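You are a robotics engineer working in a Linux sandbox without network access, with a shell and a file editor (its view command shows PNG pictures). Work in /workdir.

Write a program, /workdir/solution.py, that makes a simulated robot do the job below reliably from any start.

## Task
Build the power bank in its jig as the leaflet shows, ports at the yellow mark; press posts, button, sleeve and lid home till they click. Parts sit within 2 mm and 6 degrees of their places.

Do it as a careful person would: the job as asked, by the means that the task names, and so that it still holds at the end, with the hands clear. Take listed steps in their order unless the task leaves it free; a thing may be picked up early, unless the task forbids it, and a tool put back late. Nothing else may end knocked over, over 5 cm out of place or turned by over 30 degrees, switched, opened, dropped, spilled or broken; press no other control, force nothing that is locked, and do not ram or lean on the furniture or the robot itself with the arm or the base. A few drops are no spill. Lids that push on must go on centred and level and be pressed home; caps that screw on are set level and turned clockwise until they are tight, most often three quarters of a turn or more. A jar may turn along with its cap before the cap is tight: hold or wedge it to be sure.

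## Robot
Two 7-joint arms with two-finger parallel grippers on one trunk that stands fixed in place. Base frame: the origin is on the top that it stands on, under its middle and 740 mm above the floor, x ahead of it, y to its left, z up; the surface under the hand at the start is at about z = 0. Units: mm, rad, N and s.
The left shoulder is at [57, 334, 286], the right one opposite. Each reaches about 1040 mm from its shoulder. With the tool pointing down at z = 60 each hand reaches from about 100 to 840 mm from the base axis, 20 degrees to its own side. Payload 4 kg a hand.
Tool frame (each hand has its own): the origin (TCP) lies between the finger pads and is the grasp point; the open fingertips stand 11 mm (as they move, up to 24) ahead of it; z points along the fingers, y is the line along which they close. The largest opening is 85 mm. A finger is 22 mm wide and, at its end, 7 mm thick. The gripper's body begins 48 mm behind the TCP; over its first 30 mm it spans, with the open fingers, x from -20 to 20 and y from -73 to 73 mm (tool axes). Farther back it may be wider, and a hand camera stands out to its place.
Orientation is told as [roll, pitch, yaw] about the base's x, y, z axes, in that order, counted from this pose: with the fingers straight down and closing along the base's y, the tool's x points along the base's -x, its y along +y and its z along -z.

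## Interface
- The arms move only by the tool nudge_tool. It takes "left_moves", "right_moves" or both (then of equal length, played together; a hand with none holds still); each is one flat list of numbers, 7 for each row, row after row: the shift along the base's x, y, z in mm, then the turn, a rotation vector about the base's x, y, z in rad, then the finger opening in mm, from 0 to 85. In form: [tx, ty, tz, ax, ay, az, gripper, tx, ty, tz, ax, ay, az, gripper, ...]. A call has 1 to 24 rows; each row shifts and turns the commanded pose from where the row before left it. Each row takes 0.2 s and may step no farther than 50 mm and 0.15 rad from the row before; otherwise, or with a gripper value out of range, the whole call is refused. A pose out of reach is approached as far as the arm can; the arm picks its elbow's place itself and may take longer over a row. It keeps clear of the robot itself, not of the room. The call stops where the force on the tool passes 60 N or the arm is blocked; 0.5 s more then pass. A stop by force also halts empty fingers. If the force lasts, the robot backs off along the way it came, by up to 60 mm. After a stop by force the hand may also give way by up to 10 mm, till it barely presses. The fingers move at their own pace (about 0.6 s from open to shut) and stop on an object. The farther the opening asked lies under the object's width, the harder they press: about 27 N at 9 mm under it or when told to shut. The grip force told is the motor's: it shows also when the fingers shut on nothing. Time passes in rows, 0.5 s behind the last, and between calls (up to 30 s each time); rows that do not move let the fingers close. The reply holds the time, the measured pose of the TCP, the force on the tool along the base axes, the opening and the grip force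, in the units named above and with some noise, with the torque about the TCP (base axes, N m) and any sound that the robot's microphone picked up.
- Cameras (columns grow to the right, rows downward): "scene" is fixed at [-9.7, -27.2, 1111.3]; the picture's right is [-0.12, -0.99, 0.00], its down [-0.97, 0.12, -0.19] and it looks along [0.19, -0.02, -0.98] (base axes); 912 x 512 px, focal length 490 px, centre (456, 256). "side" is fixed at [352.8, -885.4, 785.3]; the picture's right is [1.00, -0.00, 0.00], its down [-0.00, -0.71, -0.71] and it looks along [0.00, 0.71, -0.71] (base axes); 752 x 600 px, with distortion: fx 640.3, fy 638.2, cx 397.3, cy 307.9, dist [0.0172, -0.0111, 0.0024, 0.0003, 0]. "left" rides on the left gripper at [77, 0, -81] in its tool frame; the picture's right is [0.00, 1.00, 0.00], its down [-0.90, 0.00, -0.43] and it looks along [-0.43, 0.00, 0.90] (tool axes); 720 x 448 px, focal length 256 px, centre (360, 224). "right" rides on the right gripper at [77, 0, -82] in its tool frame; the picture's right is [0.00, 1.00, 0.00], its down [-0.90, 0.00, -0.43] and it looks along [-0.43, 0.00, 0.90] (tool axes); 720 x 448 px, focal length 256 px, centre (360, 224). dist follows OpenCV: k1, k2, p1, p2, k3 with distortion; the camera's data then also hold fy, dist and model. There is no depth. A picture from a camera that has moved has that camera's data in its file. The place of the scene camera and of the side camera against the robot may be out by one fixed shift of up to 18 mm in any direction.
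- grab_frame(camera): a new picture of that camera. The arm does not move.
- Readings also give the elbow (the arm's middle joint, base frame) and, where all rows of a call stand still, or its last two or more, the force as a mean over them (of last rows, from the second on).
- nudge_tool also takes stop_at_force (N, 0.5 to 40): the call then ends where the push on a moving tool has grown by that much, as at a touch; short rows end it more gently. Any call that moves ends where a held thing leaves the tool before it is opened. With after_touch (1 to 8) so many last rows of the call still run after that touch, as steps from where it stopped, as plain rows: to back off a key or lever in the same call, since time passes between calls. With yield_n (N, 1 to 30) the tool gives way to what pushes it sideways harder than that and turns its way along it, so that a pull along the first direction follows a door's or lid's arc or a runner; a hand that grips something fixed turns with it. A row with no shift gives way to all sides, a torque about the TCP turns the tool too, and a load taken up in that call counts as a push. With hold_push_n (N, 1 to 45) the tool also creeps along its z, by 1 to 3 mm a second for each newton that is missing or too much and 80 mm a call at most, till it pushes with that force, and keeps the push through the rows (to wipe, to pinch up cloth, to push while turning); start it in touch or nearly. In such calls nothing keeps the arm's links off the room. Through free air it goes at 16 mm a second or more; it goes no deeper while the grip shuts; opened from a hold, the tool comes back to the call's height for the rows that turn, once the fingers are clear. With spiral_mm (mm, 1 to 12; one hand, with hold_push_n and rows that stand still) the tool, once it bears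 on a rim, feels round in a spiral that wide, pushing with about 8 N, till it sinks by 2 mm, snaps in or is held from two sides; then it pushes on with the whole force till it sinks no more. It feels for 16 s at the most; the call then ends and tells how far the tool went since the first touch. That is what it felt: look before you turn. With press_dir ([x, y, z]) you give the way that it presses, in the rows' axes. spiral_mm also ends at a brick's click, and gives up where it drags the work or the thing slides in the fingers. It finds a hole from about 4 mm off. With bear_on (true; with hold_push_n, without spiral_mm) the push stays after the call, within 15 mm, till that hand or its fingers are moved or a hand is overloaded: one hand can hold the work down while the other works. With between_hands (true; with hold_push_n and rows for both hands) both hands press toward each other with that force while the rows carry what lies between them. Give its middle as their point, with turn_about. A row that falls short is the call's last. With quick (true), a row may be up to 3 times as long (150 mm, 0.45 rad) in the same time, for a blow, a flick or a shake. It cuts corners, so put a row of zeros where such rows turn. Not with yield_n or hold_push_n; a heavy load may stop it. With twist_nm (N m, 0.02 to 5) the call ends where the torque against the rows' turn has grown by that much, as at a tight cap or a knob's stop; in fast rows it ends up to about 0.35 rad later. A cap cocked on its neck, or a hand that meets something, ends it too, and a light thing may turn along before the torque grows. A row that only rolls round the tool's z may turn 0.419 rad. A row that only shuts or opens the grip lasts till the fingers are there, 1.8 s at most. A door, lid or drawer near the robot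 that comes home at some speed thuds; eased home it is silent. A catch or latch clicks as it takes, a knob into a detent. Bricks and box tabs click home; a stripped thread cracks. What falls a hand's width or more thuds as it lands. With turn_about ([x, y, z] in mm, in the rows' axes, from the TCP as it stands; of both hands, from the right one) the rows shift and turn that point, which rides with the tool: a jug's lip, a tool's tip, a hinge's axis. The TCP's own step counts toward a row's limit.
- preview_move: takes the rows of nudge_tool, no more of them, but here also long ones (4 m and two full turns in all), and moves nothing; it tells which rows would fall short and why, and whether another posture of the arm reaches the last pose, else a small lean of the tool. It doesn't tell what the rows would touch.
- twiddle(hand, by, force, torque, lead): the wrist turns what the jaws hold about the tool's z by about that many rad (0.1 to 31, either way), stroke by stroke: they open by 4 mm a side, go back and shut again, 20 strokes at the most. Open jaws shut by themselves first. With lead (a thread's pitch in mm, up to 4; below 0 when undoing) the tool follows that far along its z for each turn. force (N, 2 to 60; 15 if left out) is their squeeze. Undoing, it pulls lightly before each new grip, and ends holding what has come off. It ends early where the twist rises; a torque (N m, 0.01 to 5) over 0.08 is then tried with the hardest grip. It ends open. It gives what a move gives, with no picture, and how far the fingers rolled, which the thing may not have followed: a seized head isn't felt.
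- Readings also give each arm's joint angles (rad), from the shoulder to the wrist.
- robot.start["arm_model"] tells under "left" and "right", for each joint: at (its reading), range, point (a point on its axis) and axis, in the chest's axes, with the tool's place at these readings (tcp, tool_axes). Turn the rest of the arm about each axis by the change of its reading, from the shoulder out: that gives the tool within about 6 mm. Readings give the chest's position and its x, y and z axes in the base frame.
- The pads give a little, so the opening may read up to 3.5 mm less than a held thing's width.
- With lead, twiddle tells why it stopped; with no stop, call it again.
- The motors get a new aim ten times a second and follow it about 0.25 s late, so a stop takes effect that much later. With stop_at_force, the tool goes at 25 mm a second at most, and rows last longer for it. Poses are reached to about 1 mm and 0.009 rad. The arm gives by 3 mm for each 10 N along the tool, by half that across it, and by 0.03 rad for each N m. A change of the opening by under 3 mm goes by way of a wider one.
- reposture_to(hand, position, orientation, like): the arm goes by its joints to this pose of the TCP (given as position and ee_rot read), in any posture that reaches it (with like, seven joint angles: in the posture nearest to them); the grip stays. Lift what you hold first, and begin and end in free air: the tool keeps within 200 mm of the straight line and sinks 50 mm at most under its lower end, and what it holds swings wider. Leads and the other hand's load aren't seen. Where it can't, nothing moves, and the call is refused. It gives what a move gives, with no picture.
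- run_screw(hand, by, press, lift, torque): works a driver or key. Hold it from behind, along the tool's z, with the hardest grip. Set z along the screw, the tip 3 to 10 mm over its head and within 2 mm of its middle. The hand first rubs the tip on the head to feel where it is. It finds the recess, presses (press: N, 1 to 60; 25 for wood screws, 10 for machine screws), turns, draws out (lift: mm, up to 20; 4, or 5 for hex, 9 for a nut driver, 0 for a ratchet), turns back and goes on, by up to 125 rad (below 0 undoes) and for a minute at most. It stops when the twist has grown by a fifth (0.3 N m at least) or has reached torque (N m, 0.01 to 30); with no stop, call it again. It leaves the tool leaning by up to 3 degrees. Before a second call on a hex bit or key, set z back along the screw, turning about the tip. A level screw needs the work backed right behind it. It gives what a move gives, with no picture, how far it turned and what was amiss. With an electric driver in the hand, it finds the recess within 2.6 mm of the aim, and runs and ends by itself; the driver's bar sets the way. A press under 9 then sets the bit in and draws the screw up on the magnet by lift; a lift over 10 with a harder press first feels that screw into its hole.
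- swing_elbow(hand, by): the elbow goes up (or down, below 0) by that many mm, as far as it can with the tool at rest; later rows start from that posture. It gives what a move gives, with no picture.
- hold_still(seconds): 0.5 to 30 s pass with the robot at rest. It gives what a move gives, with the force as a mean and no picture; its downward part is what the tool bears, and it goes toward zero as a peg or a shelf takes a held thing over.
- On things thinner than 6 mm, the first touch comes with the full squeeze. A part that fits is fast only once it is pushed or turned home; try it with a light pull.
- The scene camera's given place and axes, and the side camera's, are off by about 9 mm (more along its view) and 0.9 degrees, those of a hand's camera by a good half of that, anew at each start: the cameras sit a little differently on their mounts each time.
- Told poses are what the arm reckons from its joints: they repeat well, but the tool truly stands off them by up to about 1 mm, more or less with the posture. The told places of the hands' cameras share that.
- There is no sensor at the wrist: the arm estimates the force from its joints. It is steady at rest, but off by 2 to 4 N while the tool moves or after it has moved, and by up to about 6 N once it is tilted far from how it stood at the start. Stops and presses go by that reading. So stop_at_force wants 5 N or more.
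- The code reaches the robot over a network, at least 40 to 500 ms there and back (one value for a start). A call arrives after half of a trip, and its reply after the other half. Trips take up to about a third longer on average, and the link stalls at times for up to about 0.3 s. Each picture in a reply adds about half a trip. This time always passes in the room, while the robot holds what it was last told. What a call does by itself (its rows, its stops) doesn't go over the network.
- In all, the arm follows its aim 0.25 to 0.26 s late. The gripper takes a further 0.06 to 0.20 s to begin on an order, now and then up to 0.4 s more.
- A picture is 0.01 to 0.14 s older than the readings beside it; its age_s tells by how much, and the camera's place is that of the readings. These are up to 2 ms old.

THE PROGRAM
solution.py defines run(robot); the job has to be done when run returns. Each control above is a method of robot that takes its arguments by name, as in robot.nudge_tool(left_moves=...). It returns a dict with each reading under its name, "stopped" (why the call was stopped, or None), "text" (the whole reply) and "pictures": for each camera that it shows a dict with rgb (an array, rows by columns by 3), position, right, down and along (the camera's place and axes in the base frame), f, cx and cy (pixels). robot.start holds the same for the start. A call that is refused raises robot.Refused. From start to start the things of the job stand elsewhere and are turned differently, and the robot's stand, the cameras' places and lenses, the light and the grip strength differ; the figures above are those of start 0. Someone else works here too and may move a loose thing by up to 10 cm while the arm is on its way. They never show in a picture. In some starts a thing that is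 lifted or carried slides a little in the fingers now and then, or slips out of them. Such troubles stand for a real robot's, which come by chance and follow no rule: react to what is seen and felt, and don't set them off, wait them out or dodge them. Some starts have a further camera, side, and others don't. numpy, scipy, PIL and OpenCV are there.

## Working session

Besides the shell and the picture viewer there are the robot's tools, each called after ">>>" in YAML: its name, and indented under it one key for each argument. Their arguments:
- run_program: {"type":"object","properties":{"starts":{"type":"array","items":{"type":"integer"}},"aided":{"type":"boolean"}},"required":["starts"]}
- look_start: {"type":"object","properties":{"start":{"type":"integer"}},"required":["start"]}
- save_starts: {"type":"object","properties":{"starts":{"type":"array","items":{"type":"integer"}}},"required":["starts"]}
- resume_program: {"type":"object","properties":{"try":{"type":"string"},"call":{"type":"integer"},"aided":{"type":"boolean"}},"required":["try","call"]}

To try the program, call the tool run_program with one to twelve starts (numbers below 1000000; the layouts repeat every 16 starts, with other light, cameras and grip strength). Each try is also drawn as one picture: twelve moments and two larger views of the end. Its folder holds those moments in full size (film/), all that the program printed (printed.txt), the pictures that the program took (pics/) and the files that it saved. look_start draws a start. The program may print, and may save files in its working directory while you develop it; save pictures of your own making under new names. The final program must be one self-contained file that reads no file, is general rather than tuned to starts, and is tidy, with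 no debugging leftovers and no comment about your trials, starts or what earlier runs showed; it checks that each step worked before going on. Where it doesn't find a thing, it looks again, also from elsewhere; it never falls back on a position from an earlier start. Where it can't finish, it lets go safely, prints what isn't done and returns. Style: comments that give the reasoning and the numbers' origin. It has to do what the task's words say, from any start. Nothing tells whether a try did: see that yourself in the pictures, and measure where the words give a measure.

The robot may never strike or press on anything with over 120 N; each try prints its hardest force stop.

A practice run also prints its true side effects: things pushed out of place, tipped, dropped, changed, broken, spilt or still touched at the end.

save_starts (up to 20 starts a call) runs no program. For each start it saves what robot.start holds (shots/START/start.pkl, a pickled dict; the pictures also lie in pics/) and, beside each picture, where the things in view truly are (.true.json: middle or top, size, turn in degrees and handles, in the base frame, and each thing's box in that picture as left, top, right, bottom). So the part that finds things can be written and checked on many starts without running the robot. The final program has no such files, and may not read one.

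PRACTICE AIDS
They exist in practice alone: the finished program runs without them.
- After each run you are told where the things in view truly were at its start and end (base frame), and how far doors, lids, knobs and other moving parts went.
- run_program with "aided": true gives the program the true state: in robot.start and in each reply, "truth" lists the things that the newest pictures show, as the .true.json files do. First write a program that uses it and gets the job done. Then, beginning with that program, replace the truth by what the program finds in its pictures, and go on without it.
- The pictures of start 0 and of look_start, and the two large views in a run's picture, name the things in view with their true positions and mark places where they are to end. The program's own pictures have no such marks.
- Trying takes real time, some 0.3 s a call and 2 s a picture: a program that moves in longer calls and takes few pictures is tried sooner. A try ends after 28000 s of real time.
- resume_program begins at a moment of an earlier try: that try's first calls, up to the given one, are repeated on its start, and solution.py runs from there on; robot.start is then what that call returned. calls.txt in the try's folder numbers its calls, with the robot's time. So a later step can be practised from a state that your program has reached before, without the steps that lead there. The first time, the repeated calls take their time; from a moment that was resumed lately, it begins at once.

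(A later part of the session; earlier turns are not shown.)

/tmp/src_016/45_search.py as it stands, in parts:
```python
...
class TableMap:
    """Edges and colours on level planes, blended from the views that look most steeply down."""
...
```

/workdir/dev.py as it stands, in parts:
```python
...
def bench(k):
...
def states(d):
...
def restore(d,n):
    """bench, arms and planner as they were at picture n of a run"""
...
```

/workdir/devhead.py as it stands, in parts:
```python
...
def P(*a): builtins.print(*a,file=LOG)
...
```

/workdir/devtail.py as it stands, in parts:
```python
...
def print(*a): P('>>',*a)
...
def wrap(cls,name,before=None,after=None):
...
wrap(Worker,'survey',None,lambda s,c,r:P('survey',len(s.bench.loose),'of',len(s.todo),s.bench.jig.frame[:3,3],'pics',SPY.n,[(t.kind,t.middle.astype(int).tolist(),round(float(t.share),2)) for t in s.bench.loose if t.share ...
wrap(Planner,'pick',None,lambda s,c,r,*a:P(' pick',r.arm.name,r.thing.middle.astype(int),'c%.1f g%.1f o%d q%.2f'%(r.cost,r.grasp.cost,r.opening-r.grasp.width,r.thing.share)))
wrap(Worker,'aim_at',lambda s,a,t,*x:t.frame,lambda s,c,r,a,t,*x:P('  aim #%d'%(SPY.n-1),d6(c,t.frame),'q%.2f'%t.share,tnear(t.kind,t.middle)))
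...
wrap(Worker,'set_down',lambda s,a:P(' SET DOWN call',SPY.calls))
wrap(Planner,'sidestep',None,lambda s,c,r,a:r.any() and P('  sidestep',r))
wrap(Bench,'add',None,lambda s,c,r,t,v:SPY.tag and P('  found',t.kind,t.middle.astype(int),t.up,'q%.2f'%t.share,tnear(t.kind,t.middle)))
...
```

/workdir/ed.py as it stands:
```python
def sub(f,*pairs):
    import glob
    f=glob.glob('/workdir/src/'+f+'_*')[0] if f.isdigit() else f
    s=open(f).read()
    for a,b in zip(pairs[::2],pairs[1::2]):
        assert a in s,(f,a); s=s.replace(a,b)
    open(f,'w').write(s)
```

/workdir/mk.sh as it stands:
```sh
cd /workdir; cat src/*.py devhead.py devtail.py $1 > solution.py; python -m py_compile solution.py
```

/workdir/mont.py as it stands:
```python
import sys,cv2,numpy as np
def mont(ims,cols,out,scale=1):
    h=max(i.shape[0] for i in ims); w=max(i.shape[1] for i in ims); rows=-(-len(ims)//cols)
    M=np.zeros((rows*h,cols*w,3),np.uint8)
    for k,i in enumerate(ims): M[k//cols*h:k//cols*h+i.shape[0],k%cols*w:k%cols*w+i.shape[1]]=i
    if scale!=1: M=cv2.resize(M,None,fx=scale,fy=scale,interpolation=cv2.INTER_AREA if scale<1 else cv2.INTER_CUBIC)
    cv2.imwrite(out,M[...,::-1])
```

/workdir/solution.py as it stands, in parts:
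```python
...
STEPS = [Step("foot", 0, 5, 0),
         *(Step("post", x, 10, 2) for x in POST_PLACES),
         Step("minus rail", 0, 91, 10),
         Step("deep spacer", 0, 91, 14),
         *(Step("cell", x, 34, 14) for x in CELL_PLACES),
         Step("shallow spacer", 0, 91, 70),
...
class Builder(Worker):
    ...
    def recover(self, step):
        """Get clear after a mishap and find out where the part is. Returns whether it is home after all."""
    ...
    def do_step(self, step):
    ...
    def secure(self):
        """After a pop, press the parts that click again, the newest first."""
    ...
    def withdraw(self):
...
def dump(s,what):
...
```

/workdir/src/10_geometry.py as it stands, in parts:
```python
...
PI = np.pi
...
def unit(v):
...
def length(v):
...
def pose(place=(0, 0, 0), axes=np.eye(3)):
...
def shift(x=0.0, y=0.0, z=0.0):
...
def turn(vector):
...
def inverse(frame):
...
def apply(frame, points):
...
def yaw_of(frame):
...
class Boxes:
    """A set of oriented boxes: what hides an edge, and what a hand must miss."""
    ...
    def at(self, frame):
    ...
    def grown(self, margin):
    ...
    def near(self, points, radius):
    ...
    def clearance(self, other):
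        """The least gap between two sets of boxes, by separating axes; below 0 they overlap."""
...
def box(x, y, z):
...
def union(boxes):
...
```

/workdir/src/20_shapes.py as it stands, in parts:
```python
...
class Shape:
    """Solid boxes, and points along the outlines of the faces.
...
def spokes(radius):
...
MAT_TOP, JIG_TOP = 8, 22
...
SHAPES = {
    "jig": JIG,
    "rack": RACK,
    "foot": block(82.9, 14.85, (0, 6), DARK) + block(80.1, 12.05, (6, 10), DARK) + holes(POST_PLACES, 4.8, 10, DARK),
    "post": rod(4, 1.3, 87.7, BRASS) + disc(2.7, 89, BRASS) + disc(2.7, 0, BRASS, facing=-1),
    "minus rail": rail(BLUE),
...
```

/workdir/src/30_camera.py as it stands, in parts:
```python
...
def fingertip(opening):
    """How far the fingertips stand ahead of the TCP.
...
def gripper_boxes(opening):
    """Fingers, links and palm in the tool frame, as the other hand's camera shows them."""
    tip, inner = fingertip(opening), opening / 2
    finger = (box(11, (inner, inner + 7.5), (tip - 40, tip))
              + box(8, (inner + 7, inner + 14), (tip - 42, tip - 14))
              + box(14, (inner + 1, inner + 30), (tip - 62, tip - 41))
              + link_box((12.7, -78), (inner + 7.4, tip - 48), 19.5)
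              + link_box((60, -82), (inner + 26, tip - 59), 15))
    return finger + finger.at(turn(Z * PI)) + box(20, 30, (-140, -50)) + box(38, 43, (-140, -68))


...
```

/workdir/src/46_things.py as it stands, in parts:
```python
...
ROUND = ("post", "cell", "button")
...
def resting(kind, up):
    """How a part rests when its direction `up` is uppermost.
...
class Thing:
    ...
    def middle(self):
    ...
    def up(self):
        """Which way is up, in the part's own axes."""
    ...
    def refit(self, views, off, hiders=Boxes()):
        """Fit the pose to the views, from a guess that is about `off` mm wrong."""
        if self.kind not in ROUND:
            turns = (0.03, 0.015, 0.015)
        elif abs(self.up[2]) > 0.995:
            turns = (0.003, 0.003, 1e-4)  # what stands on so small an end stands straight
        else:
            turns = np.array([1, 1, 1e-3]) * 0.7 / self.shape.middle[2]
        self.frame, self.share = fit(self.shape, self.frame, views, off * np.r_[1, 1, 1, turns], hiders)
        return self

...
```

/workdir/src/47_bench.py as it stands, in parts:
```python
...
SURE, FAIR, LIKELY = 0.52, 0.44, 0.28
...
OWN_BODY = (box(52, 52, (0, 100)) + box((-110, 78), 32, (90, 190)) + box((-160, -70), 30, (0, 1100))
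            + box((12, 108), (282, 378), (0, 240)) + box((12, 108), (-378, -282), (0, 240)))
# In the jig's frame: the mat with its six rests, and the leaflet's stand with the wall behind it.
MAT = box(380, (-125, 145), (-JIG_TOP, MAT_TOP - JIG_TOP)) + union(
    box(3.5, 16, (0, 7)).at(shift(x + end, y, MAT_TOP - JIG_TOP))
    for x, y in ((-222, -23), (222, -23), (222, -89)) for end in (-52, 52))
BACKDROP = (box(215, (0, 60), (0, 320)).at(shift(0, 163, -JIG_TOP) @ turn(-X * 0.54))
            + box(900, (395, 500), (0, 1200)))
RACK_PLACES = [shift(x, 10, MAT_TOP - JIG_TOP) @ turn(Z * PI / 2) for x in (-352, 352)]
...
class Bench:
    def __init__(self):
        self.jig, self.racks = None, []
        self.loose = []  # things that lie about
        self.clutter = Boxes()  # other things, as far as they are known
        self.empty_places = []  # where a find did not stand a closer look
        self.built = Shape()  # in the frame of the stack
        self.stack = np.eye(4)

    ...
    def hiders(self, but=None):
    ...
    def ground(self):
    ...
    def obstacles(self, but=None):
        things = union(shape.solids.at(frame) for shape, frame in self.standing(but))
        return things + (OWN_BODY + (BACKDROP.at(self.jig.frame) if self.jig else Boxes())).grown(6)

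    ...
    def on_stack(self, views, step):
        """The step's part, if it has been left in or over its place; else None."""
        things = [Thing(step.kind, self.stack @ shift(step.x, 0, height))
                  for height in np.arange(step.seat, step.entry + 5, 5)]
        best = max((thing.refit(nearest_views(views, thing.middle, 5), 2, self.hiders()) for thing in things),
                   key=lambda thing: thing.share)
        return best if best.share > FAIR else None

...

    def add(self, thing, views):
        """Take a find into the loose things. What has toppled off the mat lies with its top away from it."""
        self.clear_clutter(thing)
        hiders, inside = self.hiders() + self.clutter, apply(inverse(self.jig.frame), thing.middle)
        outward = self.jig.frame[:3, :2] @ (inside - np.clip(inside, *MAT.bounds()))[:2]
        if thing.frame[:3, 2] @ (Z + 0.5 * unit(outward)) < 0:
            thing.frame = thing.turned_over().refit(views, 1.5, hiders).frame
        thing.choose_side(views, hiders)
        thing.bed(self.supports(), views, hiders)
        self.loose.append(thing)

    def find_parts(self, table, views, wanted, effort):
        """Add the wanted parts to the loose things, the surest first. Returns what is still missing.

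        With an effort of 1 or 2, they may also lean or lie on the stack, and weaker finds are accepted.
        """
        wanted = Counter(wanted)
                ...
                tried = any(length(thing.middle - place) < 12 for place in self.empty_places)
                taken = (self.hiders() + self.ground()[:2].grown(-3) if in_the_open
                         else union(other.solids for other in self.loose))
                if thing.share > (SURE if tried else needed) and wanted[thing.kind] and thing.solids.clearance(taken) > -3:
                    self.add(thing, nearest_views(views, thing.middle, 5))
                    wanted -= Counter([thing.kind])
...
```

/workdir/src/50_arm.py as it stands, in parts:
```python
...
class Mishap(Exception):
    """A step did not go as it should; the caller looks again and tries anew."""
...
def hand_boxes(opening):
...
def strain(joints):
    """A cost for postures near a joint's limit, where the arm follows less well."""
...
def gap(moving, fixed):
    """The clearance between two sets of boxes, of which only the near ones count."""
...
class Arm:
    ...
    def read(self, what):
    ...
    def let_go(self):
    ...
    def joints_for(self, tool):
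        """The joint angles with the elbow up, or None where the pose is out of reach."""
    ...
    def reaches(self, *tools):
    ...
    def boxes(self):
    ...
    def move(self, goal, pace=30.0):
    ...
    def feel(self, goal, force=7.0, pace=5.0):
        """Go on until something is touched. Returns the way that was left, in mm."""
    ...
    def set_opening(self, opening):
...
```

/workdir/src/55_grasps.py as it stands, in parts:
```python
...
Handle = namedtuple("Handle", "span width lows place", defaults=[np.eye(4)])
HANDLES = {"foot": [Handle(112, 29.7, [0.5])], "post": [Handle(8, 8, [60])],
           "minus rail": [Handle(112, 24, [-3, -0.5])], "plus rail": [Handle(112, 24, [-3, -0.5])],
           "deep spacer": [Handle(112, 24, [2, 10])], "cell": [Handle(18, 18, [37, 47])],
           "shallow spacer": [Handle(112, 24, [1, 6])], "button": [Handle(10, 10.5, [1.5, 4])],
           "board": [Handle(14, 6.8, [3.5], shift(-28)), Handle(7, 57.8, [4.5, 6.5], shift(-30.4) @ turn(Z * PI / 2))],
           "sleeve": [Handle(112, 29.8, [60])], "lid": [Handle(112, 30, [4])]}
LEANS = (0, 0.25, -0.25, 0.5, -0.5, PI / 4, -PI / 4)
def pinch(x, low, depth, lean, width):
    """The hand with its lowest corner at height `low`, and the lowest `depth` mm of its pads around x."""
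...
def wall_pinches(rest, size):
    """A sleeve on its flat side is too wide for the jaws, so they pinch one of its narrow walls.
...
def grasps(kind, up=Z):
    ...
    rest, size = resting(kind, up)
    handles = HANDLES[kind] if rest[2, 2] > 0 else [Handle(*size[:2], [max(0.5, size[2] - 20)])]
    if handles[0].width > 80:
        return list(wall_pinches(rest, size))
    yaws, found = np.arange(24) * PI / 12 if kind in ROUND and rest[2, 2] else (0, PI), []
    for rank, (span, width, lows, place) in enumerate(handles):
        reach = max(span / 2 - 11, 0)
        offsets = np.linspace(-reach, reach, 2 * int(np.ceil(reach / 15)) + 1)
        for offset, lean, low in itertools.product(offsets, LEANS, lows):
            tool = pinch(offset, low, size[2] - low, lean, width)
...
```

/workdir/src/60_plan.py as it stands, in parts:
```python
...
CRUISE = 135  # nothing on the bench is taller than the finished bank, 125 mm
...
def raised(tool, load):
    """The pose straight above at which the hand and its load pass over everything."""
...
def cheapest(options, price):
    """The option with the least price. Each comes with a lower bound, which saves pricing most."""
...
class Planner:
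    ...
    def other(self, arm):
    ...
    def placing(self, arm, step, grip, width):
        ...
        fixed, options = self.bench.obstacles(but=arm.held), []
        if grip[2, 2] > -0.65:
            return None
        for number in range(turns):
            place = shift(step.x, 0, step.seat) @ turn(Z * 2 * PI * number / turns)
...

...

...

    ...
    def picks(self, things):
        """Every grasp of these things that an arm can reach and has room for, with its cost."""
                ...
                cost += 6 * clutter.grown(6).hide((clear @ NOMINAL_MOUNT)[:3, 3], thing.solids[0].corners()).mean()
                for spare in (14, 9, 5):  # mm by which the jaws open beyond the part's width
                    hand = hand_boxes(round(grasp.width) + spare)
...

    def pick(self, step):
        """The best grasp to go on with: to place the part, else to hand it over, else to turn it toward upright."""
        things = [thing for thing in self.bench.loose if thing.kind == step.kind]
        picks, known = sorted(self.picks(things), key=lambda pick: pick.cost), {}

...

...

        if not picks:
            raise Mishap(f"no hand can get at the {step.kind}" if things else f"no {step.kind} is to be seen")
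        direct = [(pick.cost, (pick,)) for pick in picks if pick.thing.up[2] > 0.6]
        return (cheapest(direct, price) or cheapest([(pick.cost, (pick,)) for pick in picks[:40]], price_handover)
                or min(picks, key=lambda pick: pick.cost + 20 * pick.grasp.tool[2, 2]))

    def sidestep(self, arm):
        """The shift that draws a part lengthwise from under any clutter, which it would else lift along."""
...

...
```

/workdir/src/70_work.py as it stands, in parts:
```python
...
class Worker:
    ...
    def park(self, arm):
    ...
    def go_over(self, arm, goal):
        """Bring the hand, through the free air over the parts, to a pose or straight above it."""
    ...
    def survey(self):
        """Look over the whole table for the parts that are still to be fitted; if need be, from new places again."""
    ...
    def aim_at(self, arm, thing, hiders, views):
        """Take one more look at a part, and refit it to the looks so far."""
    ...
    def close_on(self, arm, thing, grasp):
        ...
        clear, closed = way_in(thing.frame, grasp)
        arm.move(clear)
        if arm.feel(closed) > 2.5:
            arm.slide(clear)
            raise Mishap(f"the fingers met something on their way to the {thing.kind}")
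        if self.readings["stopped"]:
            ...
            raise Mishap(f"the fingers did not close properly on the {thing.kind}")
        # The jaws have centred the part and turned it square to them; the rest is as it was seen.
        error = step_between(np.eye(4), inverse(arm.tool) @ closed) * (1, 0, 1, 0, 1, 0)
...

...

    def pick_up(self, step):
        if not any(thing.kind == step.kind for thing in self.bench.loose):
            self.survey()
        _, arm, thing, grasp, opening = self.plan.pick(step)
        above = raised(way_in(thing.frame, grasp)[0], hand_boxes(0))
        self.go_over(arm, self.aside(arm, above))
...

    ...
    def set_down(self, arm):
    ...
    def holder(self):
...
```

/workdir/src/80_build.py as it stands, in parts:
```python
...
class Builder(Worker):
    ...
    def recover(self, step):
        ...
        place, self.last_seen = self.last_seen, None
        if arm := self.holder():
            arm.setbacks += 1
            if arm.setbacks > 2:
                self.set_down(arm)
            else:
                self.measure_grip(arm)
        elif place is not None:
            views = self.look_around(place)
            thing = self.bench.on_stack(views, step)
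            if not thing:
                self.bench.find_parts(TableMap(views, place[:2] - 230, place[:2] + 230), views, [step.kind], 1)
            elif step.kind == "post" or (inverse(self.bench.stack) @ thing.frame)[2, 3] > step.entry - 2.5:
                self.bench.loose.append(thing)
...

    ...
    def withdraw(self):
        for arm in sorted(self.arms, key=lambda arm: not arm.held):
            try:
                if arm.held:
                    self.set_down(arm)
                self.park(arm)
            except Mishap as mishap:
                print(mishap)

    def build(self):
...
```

>>> resume_program:
  try: "020_start62"
  call: 560
  aided: true

```text
start 62: the program ran to its end; ended at 1018 s after 36 calls; force stops 0; side effects: none; picture: runs/021_start62/film.png
truly, at the start (base frame, mm): case foot middle [179.0, 249.0, 10.0], turned -117.0 degrees; minus rail middle [307.0, 272.0, 17.0], turned -90.0 degrees; deep cell spacer middle [373.0, 272.0, 18.0], turned -90.0 degrees; shallow cell spacer middle [439.0, 272.0, 14.0], turned -90.0 degrees; plus rail middle [241.0, -172.0, 17.0], turned -90.0 degrees; charging board middle [449.0, 38.0, 14.0], turned 92.0 degrees; round cell middle [584.0, 351.0, 34.0], turned 132.0 degrees; round cell middle [187.0, 396.0, 34.0], turned 66.0 degrees; round cell middle [241.0, 101.0, 42.0], turned 57.0 degrees; round cell middle [360.0, -254.0, 42.0], turned -150.0 degrees; round cell middle [467.0, -293.0, 42.0], turned 161.0 degrees; round cell middle [231.0, -365.0, 34.0], turned -100.0 degrees; brass post middle [415.0, 402.0, 53.0], turned -90.0 degrees; brass post middle [415.0, -302.0, 53.0], turned -90.0 degrees; push button middle [468.0, -27.0, 13.0], turned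 -82.0 degrees; case sleeve middle [532.0, -232.0, 49.0], turned 174.0 degrees
truly, at the end (base frame, mm): case foot middle [331.0, 51.0, 27.0], turned -90.0 degrees; minus rail middle [331.0, 51.0, 34.0], turned -90.0 degrees; deep cell spacer middle [331.0, 51.0, 46.0], turned -90.0 degrees; shallow cell spacer middle [439.0, 272.0, 14.0], turned -90.0 degrees; plus rail middle [241.0, -172.0, 17.0], turned -90.0 degrees; charging board middle [449.0, 38.0, 14.0], turned 92.0 degrees; round cell middle [266.0, 157.0, 17.0], turned -1.0 degrees; round cell middle [331.0, 18.0, 70.0], turned -50.0 degrees; round cell middle [331.0, 62.0, 70.0], turned 12.0 degrees; round cell middle [331.0, 84.0, 70.0], turned 179.0 degrees; round cell middle [331.0, 106.0, 70.0], turned -140.0 degrees; round cell middle [332.0, 40.0, 70.0], turned -176.0 degrees; brass post middle [331.0, 124.0, 69.0], turned 164.0 degrees; brass post middle [331.0, -22.0, 69.0], turned 0.0 degrees; push button middle [468.0, -27.0, 13.0], turned -82.0 degrees; case sleeve middle [532.0, -232.0, 49.0], turned 174.0 degrees
```

```bash
cd /workdir; cat runs/021_start62/log.txt
```

```text
('free', 32, 0, 0) [266.4 138.8  65.8] [-1.9 -0.2  0.8] [ 0.06 -0.23  0.26] 31.9 None
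  stop [266.4 138.6  39.9] [-1.2 -1.8  2.7] [ 0.12 -0.06  0.15] 31.9 1
('free', 24, 0, 0) [266.3 138.4  66.7] [-1.5 -0.5  0.9] [ 0.01 -0.28  0.16] 23.9 None
  stop [265.9 137.6  36. ] [-1.4 -0.6  0.5] [ 0.16 -0.21  0.08] 23.9 None
('free', 32, -3, 0) [262.6 138.2  67. ] [-1.5 -0.6 -0.2] [-0.08 -0.22  0.1 ] 31.9 None
  stop [262.8 138.3  36.5] [-2.7  0.1  0.8] [-0.04 -0.4   0.2 ] 31.9 None
('free', 32, 0, 4) [266.  142.3  67.6] [-0.7  0.1  0.8] [-0.04 -0.16  0.14] 31.9 None
  stop [266.3 142.5  40.3] [-1.2 -0.7  1.3] [-0.03 -0.17  0.19] 31.9 1
('free', 32, 0, 8) [266.6 146.1  65.9] [-1.   0.7  1.2] [-0.01 -0.09  0.08] 31.9 None
  stop [266.4 146.2  40. ] [-2.  -0.8  0.3] [ 0.1  -0.31  0.22] 31.9 1
('free', 32, 0, 14) [266.  152.5  66.4] [-0.5 -0.5  0.4] [-0.03  0.01  0.08] 31.9 None
  stop [266.1 152.3  40.2] [-0.8  0.3  0.8] [-0.06 -0.11  0.11] 31.9 1
end t=1018 real=90 cpu=1
```

```bash
cd /workdir && cp -r src /tmp/src_020 && cat > e1.py <<'E'
from ed import sub
sub('30','''              + box(8, (inner + 7, inner + 14), (tip - 42, tip - 14))
''','''              + box(8, (inner + 7, inner + 11), (tip - 14, tip - 4))
              + box(8, (inner + 7, inner + 14), (tip - 42, tip - 11))
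''')
sub('46','''abs(self.up[2]) > 0.995:''','''abs(self.up[2]) > 0.9995:''')
sub('47','''# In the jig's frame: the mat with its six rests, and the leaflet's stand with the wall behind it.
''','''# In the jig's frame: the mat with its six rests; and the leaflet, taken a little
# steeper than it is to leave some room, with the wall behind it.
''','''BACKDROP = (box(215, (0, 60), (0, 320)).at(shift(0, 163, -JIG_TOP) @ turn(-X * 0.54))
            + box(900, (395, 500), (0, 1200)))''','''BACKDROP = (box(215, (0, 60), (0, 325)).at(shift(0, 162, -JIG_TOP) @ turn(-X * 0.51))
            + box(900, (390, 500), (0, 1200)))''',
'''        return things + (OWN_BODY + (BACKDROP.at(self.jig.frame) if self.jig else Boxes())).grown(6)''',
'''        return things + OWN_BODY.grown(6) + (BACKDROP.at(self.jig.frame) if self.jig else Boxes())''',
'''        self.built = Shape()''','''        self.snags = []  # poses of a hand at which a grasp failed
        self.built = Shape()''',
'''        things = [Thing(step.kind, self.stack @ shift(step.x, 0, height))
                  for height in np.arange(step.seat, step.entry + 5, 5)]
''','''        # A post can lean by 0.12 rad in its hole, and a bar hang on the posts by as much.
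        tilts = 0.12 * (spokes(1.1) if step.kind in ROUND else np.outer((-1, -0.5, 0.5, 1), Y))
        things = [Thing(step.kind, self.stack @ shift(step.x, 0, height) @ turn(tilt))
                  for height in np.arange(step.seat, step.entry + 5, 5) for tilt in (0 * Z, *tilts)]
''',
'''                taken = (self.hiders() + self.ground()[:2].grown(-3) if in_the_open
                         else union(other.solids for other in self.loose))
                if thing.share > (SURE if tried else needed) and wanted[thing.kind] and thing.solids.clearance(taken) > -3:
''','''                if thing.share > (SURE if tried else needed) and wanted[thing.kind] and self.has_room(thing, in_the_open):
''',
'''    def add(self, thing, views):''','''    def has_room(self, thing, in_the_open):
        """Whether a find is neither inside something known nor a picture on the leaflet."""
        taken = union(other.solids for other in self.loose)
        if in_the_open:
            taken = self.hiders() + self.ground()[:2].grown(-3) + OWN_BODY + BACKDROP.at(self.jig.frame @ shift(z=25))
        solids = thing.solids  # a bar's ends do not count, as a post may run through them
        return Boxes(solids.frames, np.minimum(solids.halves, 62)).clearance(taken) > -3

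    def add(self, thing, views):''')
sub('55','''    handles = HANDLES[kind] if rest[2, 2] > 0 else [Handle(*size[:2], [max(0.5, size[2] - 20)])]
    if handles[0].width > 80:
        return list(wall_pinches(rest, size))
    yaws, found = np.arange(24) * PI / 12 if kind in ROUND and rest[2, 2] else (0, PI), []
    for rank, (span, width, lows, place) in enumerate(handles):
        reach = max(span / 2 - 11, 0)
        offsets = np.linspace(-reach, reach, 2 * int(np.ceil(reach / 15)) + 1)
''','''    handles, standing = HANDLES[kind], kind in ROUND and rest[2, 2]
    if rest[2, 2] <= 0:
        lows = [max(0.5, size[2] - 20), max(size[2] / 2 - 1.5, size[2] - 10)]
        handles = [Handle(*size[:2], lows)]
        if size[0] < 75 and not standing:  # rolled against something, it can still be taken by its two ends
            handles.append(Handle(32, size[0], [lows[1] / 2, size[2] / 2], turn(Z * PI / 2)))
    if handles[0].width > 80:
        return list(wall_pinches(rest, size))
    yaws, found = np.arange(24) * PI / 12 if standing else (0, PI), []
    for rank, (span, width, lows, place) in enumerate(handles):
        reach = max(span / 2 - 11, 0)
        offsets = np.linspace(-reach, reach, 2 * int(np.ceil(reach / 15)) + 1)
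        if span > 100:  # of a bar that lies beside the stack, only a very end may be free
            offsets = np.r_[offsets, 3 - size[0] / 2, size[0] / 2 - 3]
''')
sub('60','''        if grip[2, 2] > -0.65:
            return None
''','''        # Held at a very end, a bar's far hole is out of sight.
        if grip[2, 2] > -0.65 or abs(apply(inverse(grip), Z * fingertip(width))[0]) > 68:
            return None
''',
'''                for spare in (14, 9, 5):''','''                cost += sum(abs(closed[:3, 1] @ snag[:3, 1]) * 6 / (1 + length(closed[:3, 3] - snag[:3, 3]) / 20)
                            for snag in self.bench.snags)
                for spare in (14, 9, 5):''',
'''        if not picks:
            raise Mishap(f"no hand can get at the {step.kind}" if things else f"no {step.kind} is to be seen")
''','',
'''    def pick(self, step):
        """The best grasp to go on with: to place the part, else to hand it over, else to turn it toward upright."""
        things = [thing for thing in self.bench.loose if thing.kind == step.kind]
''','''    def pick(self, step, things):
        """The best grasp, if any: to place the part, else to hand it over, else to turn it toward upright."""
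''',
'''key=lambda pick: pick.cost + 20 * pick.grasp.tool[2, 2]))
''','''key=lambda pick: pick.cost + 20 * pick.grasp.tool[2, 2], default=None))

    def shoving(self, thing):
        """The arm, its pose and the shortest way to push a hemmed-in part to where it can be taken."""
        rest, size = resting(thing.kind, thing.up)
        sole = pose((thing.frame @ rest)[:3, 3]) @ turn(Z * yaw_of(thing.frame @ rest))
        fixed = (self.bench.obstacles() + self.bench.ground()).near(thing.middle, 600)
        tightest = min(gap(thing.shape.hiders.at(thing.frame), fixed), 0) - 1.5

        def room(boxes, way):
            return min(gap(boxes.at(pose(way * share)), fixed) for share in np.linspace(0, 1, 2 + int(length(way) / 20)))

        def pushes(frame, span, width):
            """The shut fingers behind the part, their backs to it: so the hand is slimmest along a wall."""
            for arm, yaw, lean, offset, low in itertools.product(self.arms, (-PI / 2, PI / 2), LEANS, (0, -0.35, 0.35),
                                                                 (2, size[2] / 2)):
                tool = frame @ shift(-span / 2 - 18) @ turn(Z * yaw) @ pinch(offset * width, low, size[2] - low, lean, 0)
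                if arm.reaches(tool, shift(z=CRUISE) @ tool, pose(way) @ tool):
                    yield strain(arm.joints_for(tool)) + abs(lean) + 6 * abs(offset), (arm, tool)

        def price(cost, arm, tool):
            hand = hand_boxes(0).at(tool)
            return (cost, arm, tool) if room(hand, Z * CRUISE) > 1 and room(hand, way) > 1 else None

        for distance, side, veer in itertools.product((50, 100, 170, 280), (0, 2, 1, 3), (0, 0.02, -0.02, 0.3, -0.3)):
            frame = sole @ turn(Z * side * PI / 2)
            way = distance * (frame @ turn(Z * veer))[:3, 0]
            if (room(thing.shape.hiders.at(thing.frame), way) > tightest
                    and any(self.picks([Thing(thing.kind, pose(0.8 * way) @ thing.frame)]))
                    and (best := cheapest(pushes(frame, size[side % 2], size[1 - side % 2]), price))):
                return *best[1:], way
        raise Mishap(f"no hand can get at the {thing.kind}")
''')
sub('70','''        arm.move(clear)
        if arm.feel(closed) > 2.5:
''','''        arm.move(clear)
        self.bench.snags.append(closed)
        if arm.feel(closed) > 2.5:
''','''        # The jaws have centred''','''        self.bench.snags.clear()
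        # The jaws have centred''',
'''    def pick_up(self, step):
        if not any(thing.kind == step.kind for thing in self.bench.loose):
            self.survey()
        _, arm, thing, grasp, opening = self.plan.pick(step)
        above''','''    def shove(self, thing):
        """Push a part into the open. It may roll or swing on the way, so it has to be found anew."""
        self.bench.loose.remove(thing)
        self.bench.empty_places.append(thing.middle)
        arm, start, way = self.plan.shoving(thing)
        self.go_over(arm, start)
        arm.set_opening(0)
        self.last_seen = thing.middle + way / 2
        self.aim_at(arm, thing, self.bench.hiders(), [])
        if arm.feel(start) < 3:
            arm.feel(pose(way) @ start, force=10)
            self.last_seen = thing.middle + (arm.tool - start)[:3, 3]
            arm.move(pose(-8 * unit(way) + 3 * Z) @ arm.aim)
        raise Mishap(f"the {thing.kind} lay where no grasp had room, and was pushed aside")

    def pick_up(self, step):
        if not any(thing.kind == step.kind for thing in self.bench.loose):
            self.survey()
        if not (things := [thing for thing in self.bench.loose if thing.kind == step.kind]):
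            raise Mishap(f"no {step.kind} is to be seen")
        _, arm, thing, grasp, opening = self.plan.pick(step, things) or self.shove(things[0])
        above''')
sub('80','''        for arm in sorted(self.arms, key=lambda arm: not arm.held):
            try:
                if arm.held:
                    self.set_down(arm)
                self.park(arm)
            except Mishap as mishap:
                print(mishap)
''','''        if arm := self.holder():
            with contextlib.suppress(Mishap):
                self.set_down(arm)
        if arm := self.holder():  # with no better place, on whatever is below it
            arm.feel(shift(z=-arm.aim[2, 3]) @ arm.aim, force=5, pace=3)
            arm.let_go()
        for arm in self.arms:
            try:
                self.park(arm)
            except Mishap as mishap:
                print(mishap)
''')
sub('/workdir/devtail.py',"lambda s,c,r,*a:P(' pick'","lambda s,c,r,*a:r and P(' pick'","wrap(Planner,'sidestep'","wrap(Planner,'shoving',lambda *a:time.process_time(),lambda s,c,r,t:P('  SHOVE',t.middle.astype(int),r[0].name,r[1][:3,2],r[2].astype(int),'%ds call %d'%(time.process_time()-c,SPY.calls)))\nwrap(Planner,'sidestep'")
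E
python e1.py && cat > t18.py <<'E'
from dev import *
for d,n0,n1 in (('020_start52',50,55),('020_start58',222,227),('020_start59',122,127),('020_start61',62,67),('020_start62',151,156)):
    V,B,A,PL,st=restore(d,n1-1)
    for a in A: a.held=None
    vs=V[n0:n1]; t0=time.time(); th=B.on_stack(vs,st); print(d,st.kind,'on stack',th and (th.middle,th.up,th.share),'%.1fs'%(time.time()-t0))
    place=np.mean([v.eye for v in vs],0)
    B.loose=[t for t in B.loose if t.kind!=st.kind]
    if th: B.loose.append(th)
    else: B.find_parts(TableMap(vs,place[:2]-230,place[:2]+230),vs,[st.kind],1)
    th=B.loose[-1]; t0=time.time(); p=PL.pick(st,[th]); print(' ',th.kind,th.middle,p and (p.arm.name,p.cost,p.opening-p.grasp.width,p.grasp.width,(th.frame@p.grasp.tool)[:3,2:].T),'%.1fs'%(time.time()-t0))
    B.loose.remove(th); t0=time.time()
    try: r=PL.shoving(th); print('  shove',r[0].name,r[1][:3,2:].T.ravel(),r[2],'%.1fs'%(time.time()-t0))
    except Mishap as e: print(e,'%.1fs'%(time.time()-t0))
E
python t18.py
```

```text
020_start52 post on stack None 0.5s
  post [540.38 -18.01   4.28] None 0.9s
no hand can get at the post 17.0s
020_start58 sleeve on stack None 8.5s
  sleeve [239.22 -99.94  22.3 ] None 0.2s
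  shove left [   0.      0.     -1.    239.38 -200.93   46.2 ] [-0.06 50.    0.  ] 0.2s
020_start59 shallow spacer on stack None 2.2s
  shallow spacer [315.7   53.34  27.68] None 2.4s
  shove right [ -0.    -0.    -1.   318.35 -44.53  51.58] [-1.35 49.98  0.  ] 0.9s
020_start61 post on stack (array([382.8 , -68.13,  69.64]), array([ 0.11, -0.06,  0.99]), np.float64(0.7375979280057484)) 0.5s
  post [382.8  -68.13  69.64] ('right', np.float64(3.4424452546293334), 14, 8, array([[ -0.06,  -0.11,  -0.99],
       [385.27, -63.75, 110.26]])) 0.5s
  shove right [ -0.    -0.    -1.   380.07 -50.76  93.87] [  0.28 -50.     0.  ] 0.1s
020_start62 cell on stack None 1.1s
  cell [266.27 157.34  17.91] ('right', np.float64(10.657764650273677), np.float64(5.0), np.float64(18.0), array([[  0.  ,   0.  ,  -1.  ],
       [266.26, 156.97,  40.94]])) 11.7s
  shove right [ -0.     0.    -1.   265.46 106.29  41.81] [ 0.8  49.99  0.  ] 0.1s
```

```bash
cd /workdir && cat > e1.py <<'E'
from ed import sub
sub('60','''            for arm, yaw, lean, offset, low in itertools.product(self.arms, (-PI / 2, PI / 2), LEANS, (0, -0.35, 0.35),
                                                                 (2, size[2] / 2)):
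''','''            for arm, yaw, lean, offset, low in itertools.product(self.arms, (-PI / 2, PI / 2), np.linspace(-0.9, 0.9, 7),
                                                                 np.linspace(-0.5, 0.5, 5), (2, size[2] / 2)):
''')
E
python e1.py; sed -i "s/for d,n0,n1 in (\(.*\)):/for d,n0,n1 in [\1][:int(sys.argv[1])]:/" t18.py; python t18.py 1
cat > t19.py <<'E'
from dev import *
# parts flush along walls: is there a grasp or a shove?
for d,n in (('020_start60',150),('020_start58',150),('020_start52',40)):
  V,B,A,PL,st=restore(d,n); J=B.jig.frame; print(d,J[:2,3],st.kind)
  for a in A: a.held=None
  B.loose=[]
  for kind in ('post','cell','button'):
    r={'post':4,'cell':9,'button':5}[kind]; out=[]
    for name,(x,y,z),yaw in (('gutter',(20,163-r,-22),0),('gutter2',(-100,145+r,-22),0),('jigfar',(10,37+r,-14),0),('jignear',(10,-37-r,-14),0),('jigend',(103+r,0,-14),PI/2),('matnear',(50,-125-r,-22),0),('rack',(336-r,0,-14),PI/2),('plate',(0,-15-r,0),0),('matend',(-380-r,0,-22),PI/2)):
        th=Thing(kind,J@shift(x,y,z+r)@turn(Z*yaw)@turn(Y*PI/2)@pose(-SHAPES[kind].middle)); t0=time.time()
        ps=list(PL.picks([th]))
        if ps: p=min(ps,key=lambda p:p.cost); out.append('%s w%d c%d'%(name,p.grasp.width,p.cost)); continue
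        try: s=PL.shoving(th); out.append('%s SHOVE%d (%ds)'%(name,length(s[2]),time.time()-t0))
        except Mishap: out.append('%s NONE (%ds)'%(name,time.time()-t0))
    print(' ',kind,'; '.join(out))
E
python t19.py
```

```text
020_start52 post on stack None 0.6s
  post [540.38 -18.01   4.28] None 1.0s
no hand can get at the post 18.3s
Still running in the background as job /tmp/bash_jobs.1000/6af2b4349402 (pid 6579).
```

```bash
cd /workdir && kill -- -$(cat /tmp/bash_jobs.1000/6af2b4349402/pid); cat > t17.py <<'E'
from dev import *
V,B,A,PL,st=restore('020_start52',54)
for a in A: a.held=None
vs=V[50:55]; place=np.mean([v.eye for v in vs],0)
B.find_parts(TableMap(vs,place[:2]-230,place[:2]+230),vs,[st.kind],1); th=B.loose.pop(); J=B.jig.frame
print(apply(inverse(J)@th.frame,[(0,0,0),(0,0,89)]))
fixed=(B.obstacles()+B.ground())
for dx in (0,100,200,224,280,-224,-280):
    t=Thing('post',pose(J[:3,0]*dx)@th.frame); print(dx,gap(t.shape.hiders.at(t.frame),fixed),len(list(PL.picks([t]))))
rest,size=resting('post',th.up); sole=pose((th.frame@rest)[:3,3])@turn(Z*yaw_of(th.frame@rest))
for side in (0,2):
  for lean in (-.9,-.6,.6,.9):
    for off in (-.5,.5):
        tool=sole@turn(Z*side*PI/2)@shift(-62)@turn(Z*PI/2)@pinch(off*8,2,6,lean,0); print(side,lean,off,tool[:3,2],[round(float(gap(hand_boxes(0).at(t),fixed)),1) for t in (tool,tool@turn(Z*PI))],[a.reaches(t) for a in A for t in (tool,tool@turn(Z*PI))])
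E
python t17.py
```

```text
[[ 62.1  159.5  -17.75]
 [-26.9  159.72 -17.7 ]]
0 0.48371298296411425 0
100 0.48371298296411425 0
200 0.48371298296410004 0
224 0.4837129829641498 2
280 1.6096967294107714 4
-224 0.5502678799383105 2
-280 -1.2802571625547685 2
0 -0.9 -0.5 [-0.78  0.   -0.62] [-91.7, -91.7] [False, False, False, False]
0 -0.9 0.5 [-0.78  0.   -0.62] [-83.7, -83.7] [False, False, False, False]
0 -0.6 -0.5 [-0.56  0.   -0.83] [-65.7, -65.7] [False, False, True, True]
0 -0.6 0.5 [-0.56  0.   -0.83] [-59.1, -59.1] [False, False, True, True]
0 0.6 -0.5 [ 0.56 -0.   -0.83] [-8.4, -8.4] [True, True, True, True]
0 0.6 0.5 [ 0.56 -0.   -0.83] [-1.4, -1.4] [True, True, True, True]
0 0.9 -0.5 [ 0.78 -0.   -0.62] [-4.4, -21.9] [True, True, False, True]
0 0.9 0.5 [ 0.78 -0.   -0.62] [2.3, -26.9] [True, True, False, True]
2 -0.9 -0.5 [ 0.78 -0.   -0.62] [-26.7, -21.8] [True, False, True, True]
2 -0.9 0.5 [ 0.78 -0.   -0.62] [-21.7, -20.7] [True, False, True, True]
2 -0.6 -0.5 [ 0.56 -0.   -0.83] [-1.7, -1.7] [True, True, True, True]
2 -0.6 0.5 [ 0.56 -0.   -0.83] [-8.7, -8.7] [True, True, True, True]
2 0.6 -0.5 [-0.56  0.   -0.83] [-59.3, -59.3] [True, True, False, False]
2 0.6 0.5 [-0.56  0.   -0.83] [-65.9, -65.9] [False, False, False, False]
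2 0.9 -0.5 [-0.78  0.   -0.62] [-84.0, -84.0] [False, False, False, False]
2 0.9 0.5 [-0.78  0.   -0.62] [-92.0, -92.0] [False, False, False, False]bash: kill: (-6579) - No such process
```

```bash
cd /workdir && tail -n +4 /tmp/bash_jobs.1000/6af2b4349402/stdout
```

```text
020_start60 [330.07  50.29] board
  post gutter NONE (26s); gutter2 NONE (25s); jigfar NONE (49s); jignear NONE (39s); jigend NONE (31s); matnear SHOVE50 (4s); rack NONE (12s); plate NONE (22s); matend SHOVE50 (0s)
  cell gutter w66 c5; gutter2 w66 c6; jigfar w66 c7; jignear w66 c7; jigend w66 c7; matnear w18 c3; rack w66 c7; plate w66 c6; matend w66 c6
  button gutter w9 c13; gutter2 w9 c8; jigfar NONE (39s); jignear NONE (37s); jigend w9 c13; matnear w9 c5; rack w9 c11; plate NONE (26s); matend w9 c6
020_start58 [330.33 -99.67] cell
  post gutter NONE (18s); gutter2 NONE (19s); jigfar NONE (36s); jignear NONE (31s); jigend SHOVE99 (13s); matnear SHOVE50 (3s); rack SHOVE100 (3s); plate NONE (16s); matend SHOVE50 (1s)
  cell gutter w66 c5; gutter2 w66 c5; jigfar w66 c6; jignear w66 c6; jigend w66 c8; matnear w18 c4; rack w66 c7; plate w66 c7; matend w66 c6
  button gutter w9 c12; gutter2 w9 c7; jigfar NONE (30s); jignear w9 c13; jigend w9 c13; matnear w9 c5; rack w9 c10; plate NONE (21s); matend w9 c6
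020_start52 [380.78  -0.25] post
  post gutter NONE (13s); gutter2 NONE (12s); jigfar SHOVE99 (10s); jignear SHOVE99 (10s); jigend SHOVE50 (1s); matnear SHOVE50 (2s); rack SHOVE100 (6s); plate SHOVE50 (1s); matend SHOVE50 (0s)
  cell gutter w66 c5; gutter2 w66 c5; jigfar w66 c6; jignear w66 c6; jigend w66 c5; matnear w18 c3; rack w66 c6; plate w66 c6; matend w66 c5
  button gutter w9 c10; gutter2 w9 c8; jigfar w9 c10; jignear w9 c10; jigend w9 c10; matnear w9 c5; rack w9 c10; plate w9 c8; matend w9 c5
```

```bash
cd /workdir && cat > e1.py <<'E'
f='/workdir/src/60_plan.py'; s=open(f).read()
a=s.index('    def shoving(self'); b=s.index('    def sidestep(self')
s=s[:a]+'''    def shoving(self, thing):
        """The arm, its pose and the shortest way to push a hemmed-in part to where it can be taken."""
        rest, size = resting(thing.kind, thing.up)
        sole, part, hand = thing.frame @ rest, thing.shape.hiders.at(thing.frame), hand_boxes(0)
        # Whatever it may lie against is square to the jig.
        askew = (yaw_of(sole) - yaw_of(self.bench.jig.frame) + PI / 4) % (PI / 2) - PI / 4
        sole = pose(sole[:3, 3]) @ turn(Z * (yaw_of(sole) - askew * (abs(askew) < 0.08)))
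        fixed = (self.bench.obstacles() + self.bench.ground()).near(thing.middle, 600)
        tightest = min(gap(part, fixed), 0) - 1.5

        def passes(boxes, way, margin=0.0):
            return all(gap(boxes.at(pose(place)), fixed) > margin for place in np.linspace(0, way, int(length(way) / 15)))

        def starts(side):
            """The shut fingers behind the part, their backs to it: so the hand is slimmest along a wall."""
            span, width = np.roll(size[:2], side)
            for yaw, lean, offset, low in itertools.product((-PI / 2, PI / 2), LEANS, np.linspace(-1, 1, 7), (2, size[2] / 2)):
                frame = sole @ turn(Z * side * PI / 2)
                tool = frame @ turn(Z * yaw) @ pinch(offset * (width / 2 + 4), low, size[2] - low, lean, 0)
                start = pose(-frame[:3, 0] * (span / 2 + 18)) @ tool
                if hand.at(tool).clearance(part) < -1.5 and passes(hand.at(start), Z * CRUISE):
                    yield from ((strain(arm.joints_for(start)) + abs(lean) + 3 * abs(offset), arm, start)
                                for arm in self.arms if arm.reaches(start, raised(start, hand)))

        options = [sorted(starts(side), key=lambda option: option[0]) for side in range(4)]
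        for distance, side, veer in itertools.product((50, 100, 170, 280, 350), (0, 2, 1, 3), (0, 0.3, -0.3)):
            way = distance * (sole @ turn(Z * (side * PI / 2 + veer)))[:3, 0]
            pushes = ((arm, start, way) for _, arm, start in options[side]
                      if arm.reaches(pose(way) @ start) and passes(hand.at(start), way))
            if passes(part, way, tightest) and (push := next(pushes, None)):
                if any(self.picks([Thing(thing.kind, pose(way - 25 * unit(way)) @ thing.frame)])):
                    return push
        raise Mishap(f"no hand can get at the {thing.kind}")

'''+s[b:]
open(f,'w').write(s)
E
python e1.py; python t18.py 3; sed -i "s/for d,n in (.*):/for d,n,kinds in (('020_start60',150,['button']),('020_start52',40,['post']),('020_start58',45,['post'])):/; s/for kind in (.*):/for kind in kinds:/" t19.py; timeout 450 python t19.py
```

```text
020_start52 post on stack None 0.6s
  post [540.38 -18.01   4.28] None 1.0s
no hand can get at the post 2.5s
020_start58 sleeve on stack None 9.5s
  sleeve [239.22 -99.94  22.3 ] None 0.2s
  shove left [   0.     -0.     -1.    239.11 -200.93   46.2 ] [ 0.07 50.    0.  ] 3.2s
020_start59 shallow spacer on stack None 2.3s
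  shallow spacer [315.7   53.34  27.68] None 2.5s
  shove right [ -0.     0.    -1.   315.48 -44.56  51.58] [ 0.11 50.    0.  ] 3.2s
020_start60 [330.07  50.29] board
  button gutter w9 c13; gutter2 w9 c8; jigfar SHOVE49 (3s); jignear SHOVE50 (2s); jigend w9 c13; matnear w9 c5; rack w9 c11; plate SHOVE50 (3s); matend w9 c6
020_start52 [380.78  -0.25] post
  post gutter NONE (3s); gutter2 SHOVE280 (6s); jigfar SHOVE99 (5s); jignear SHOVE99 (5s); jigend SHOVE49 (2s); matnear SHOVE100 (5s); rack SHOVE100 (2s); plate SHOVE100 (3s); matend SHOVE100 (1s)
020_start58 [330.33 -99.67] post
  post gutter NONE (2s); gutter2 SHOVE280 (6s); jigfar SHOVE100 (5s); jignear SHOVE100 (4s); jigend SHOVE50 (2s); matnear SHOVE100 (4s); rack SHOVE100 (1s); plate NONE (2s); matend SHOVE100 (2s)
```

```bash
cd /workdir && cat > e1.py <<'E'
from ed import sub
sub('60','''            span, width = np.roll(size[:2], side)
            for yaw, lean, offset, low in itertools.product((-PI / 2, PI / 2), LEANS, np.linspace(-1, 1, 7), (2, size[2] / 2)):
                frame = sole @ turn(Z * side * PI / 2)
''','''            frame, (span, width) = sole @ turn(Z * side * PI / 2), np.roll(size[:2], side)
            for lean, offset, yaw, low in itertools.product(np.linspace(-1, 1, 7), np.linspace(-1, 1, 7),
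                                                            (-PI / 2, PI / 2), (1.5, size[2] / 2)):
''')
E
python e1.py; python t18.py 1; timeout 450 python t19.py
```

```text
020_start52 post on stack None 0.6s
  post [540.38 -18.01   4.28] None 1.0s
no hand can get at the post 0.5s
020_start60 [330.07  50.29] board
  button gutter w9 c13; gutter2 w9 c8; jigfar SHOVE49 (3s); jignear SHOVE50 (2s); jigend w9 c13; matnear w9 c5; rack w9 c11; plate SHOVE50 (3s); matend w9 c6
020_start52 [380.78  -0.25] post
  post gutter SHOVE280 (5s); gutter2 SHOVE280 (5s); jigfar SHOVE99 (5s); jignear SHOVE99 (5s); jigend SHOVE49 (2s); matnear SHOVE100 (5s); rack SHOVE100 (2s); plate SHOVE100 (3s); matend SHOVE100 (1s)
020_start58 [330.33 -99.67] post
  post gutter SHOVE280 (5s); gutter2 NONE (4s); jigfar SHOVE100 (5s); jignear SHOVE100 (4s); jigend SHOVE50 (2s); matnear SHOVE100 (4s); rack SHOVE100 (1s); plate SHOVE100 (3s); matend SHOVE100 (2s)
```

```bash
cd /workdir && cat > e1.py <<'E'
from ed import sub
sub('60','np.linspace(-1, 1, 7), np.linspace(-1, 1, 7),','np.linspace(-1, 1, 7), np.linspace(-1, 1, 11),',
'def passes(boxes, way, margin=0.0):','def passes(boxes, way, margin=-1.0):',
'''                    yield from ((strain(arm.joints_for(start)) + abs(lean) + 3 * abs(offset), arm, start)
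''','''                    cost = abs(lean) + 3 * abs(offset) + max(0, 4 - gap(hand.at(shift(z=2.5) @ start), fixed))
                    yield from ((cost + strain(arm.joints_for(start)), arm, start)
''')
E
python e1.py; python t18.py 3; timeout 450 python t19.py
```

```text
020_start52 post on stack None 0.6s
  post [540.38 -18.01   4.28] None 0.9s
  shove left [  0.62  -0.    -0.79 528.59  43.2   27.37] [  -0.29 -280.      0.  ] 6.6s
020_start58 sleeve on stack None 8.9s
  sleeve [239.22 -99.94  22.3 ] None 0.2s
  shove left [   0.     -0.     -1.    239.11 -200.93   46.2 ] [ 0.07 50.    0.  ] 4.5s
020_start59 shallow spacer on stack None 2.1s
  shallow spacer [315.7   53.34  27.68] None 2.4s
  shove right [ -0.     0.    -1.   315.48 -44.56  51.58] [ 0.11 50.    0.  ] 4.4s
020_start60 [330.07  50.29] board
  button gutter w9 c13; gutter2 w9 c8; jigfar SHOVE49 (3s); jignear SHOVE50 (3s); jigend w9 c13; matnear w9 c5; rack w9 c11; plate SHOVE50 (3s); matend w9 c6
020_start52 [380.78  -0.25] post
  post gutter SHOVE280 (5s); gutter2 SHOVE280 (5s); jigfar SHOVE99 (5s); jignear SHOVE99 (5s); jigend SHOVE49 (3s); matnear SHOVE100 (5s); rack SHOVE100 (2s); plate SHOVE100 (3s); matend SHOVE100 (2s)
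020_start58 [330.33 -99.67] post
  post gutter SHOVE280 (5s); gutter2 SHOVE280 (6s); jigfar SHOVE100 (5s); jignear SHOVE100 (4s); jigend SHOVE50 (3s); matnear SHOVE100 (4s); rack SHOVE100 (2s); plate SHOVE100 (3s); matend SHOVE100 (3s)
```

```bash
cd /workdir && cat > mkres.py <<'E'
# mkres.py RUN CALL NSTEPS x y : solution.py that goes on from that call, looking for the part around (x, y)
from dev import *
import base64
d,c,n=sys.argv[1],int(sys.argv[2]),int(sys.argv[3]); s=[s for s in states(d) if s['calls']<=c][-1]
open('x2.py','w').write(f'''
import base64
def main(B):
    s=pickle.loads(base64.b64decode({base64.b64encode(pickle.dumps(s))!r})); b=B.bench
    b.jig=Thing('jig',s['jig']); b.stack=s['stack']; b.racks=[Thing('rack',r) for r in s['racks']]; b.loose=[Thing(k,f) for k,f,q in s['loose']]
    for st in STEPS[:len(STEPS)-s['todo']]: b.built+=SHAPES[st.kind].at(shift(st.x,0,st.seat))
    B.todo=STEPS[len(STEPS)-s['todo']:]
    for a in B.arms: x=s['arms'][a.name]; a.lens.error,a.lens.gain,a.opening=x['error'],x['gain'],a.width
    place={[float(x) for x in sys.argv[4:]]}
    if place:
        SPY.tag='x'; dump(B,'step'); B.last_seen=np.r_[place,0]; B.recover(B.todo[0])
    for _ in range({n}):
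        if B.todo and B.do_step(B.todo[0]): B.todo.pop(0); B.secure()
        else: break
    B.withdraw()
''')
os.system('sh mk.sh x2.py')
E
python mkres.py 020_start52 155 1 379 -72
```

```text
(no output)
```

>>> resume_program:
  try: "020_start52"
  call: 155
  aided: true

```text
start 52: the program ran to its end; ended at 1530 s after 501 calls; force stops 0; side effects: none; picture: runs/022_start52/film.png
truly, at the start (base frame, mm): case foot middle [291.0, 222.0, 13.0], turned -90.0 degrees; minus rail middle [357.0, 222.0, 17.0], turned -90.0 degrees; deep cell spacer middle [224.0, 217.0, 10.0], turned -95.0 degrees; shallow cell spacer middle [541.0, 309.0, 12.0], turned 118.0 degrees; plus rail middle [291.0, -222.0, 17.0], turned -90.0 degrees; charging board middle [263.0, -55.0, 14.0], turned -118.0 degrees; round cell middle [183.0, 207.0, 34.0], turned 87.0 degrees; round cell middle [438.0, 258.0, 42.0], turned 10.0 degrees; round cell middle [473.0, 195.0, 42.0], turned -169.0 degrees; round cell middle [573.0, -247.0, 34.0], turned 38.0 degrees; round cell middle [221.0, -315.0, 34.0], turned 127.0 degrees; round cell middle [446.0, -444.0, 34.0], turned -159.0 degrees; brass post middle [465.0, 352.0, 53.0], turned -90.0 degrees; brass post middle [465.0, -352.0, 53.0], turned -90.0 degrees; push button middle [190.0, 51.0, 5.0], turned -64.0 degrees; case sleeve middle [602.0, -375.0, 44.0], turned -91.0 degrees
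truly, at the end (base frame, mm): case foot middle [380.0, -1.0, 27.0], turned -90.0 degrees; minus rail middle [357.0, 222.0, 17.0], turned -90.0 degrees; deep cell spacer middle [224.0, 217.0, 10.0], turned -95.0 degrees; shallow cell spacer middle [541.0, 309.0, 12.0], turned 118.0 degrees; plus rail middle [291.0, -222.0, 17.0], turned -90.0 degrees; charging board middle [263.0, -55.0, 14.0], turned -118.0 degrees; round cell middle [183.0, 207.0, 34.0], turned 87.0 degrees; round cell middle [438.0, 258.0, 42.0], turned 10.0 degrees; round cell middle [473.0, 195.0, 42.0], turned -170.0 degrees; round cell middle [573.0, -247.0, 34.0], turned 38.0 degrees; round cell middle [221.0, -315.0, 34.0], turned 127.0 degrees; round cell middle [446.0, -444.0, 34.0], turned -159.0 degrees; brass post middle [380.0, 72.0, 69.0], turned 176.0 degrees; brass post middle [543.0, -29.0, 4.0], turned 0.0 degrees; push button middle [190.0, 51.0, 5.0], turned -64.0 degrees; case sleeve middle [602.0, -375.0, 44.0], turned -91.0 degrees
```

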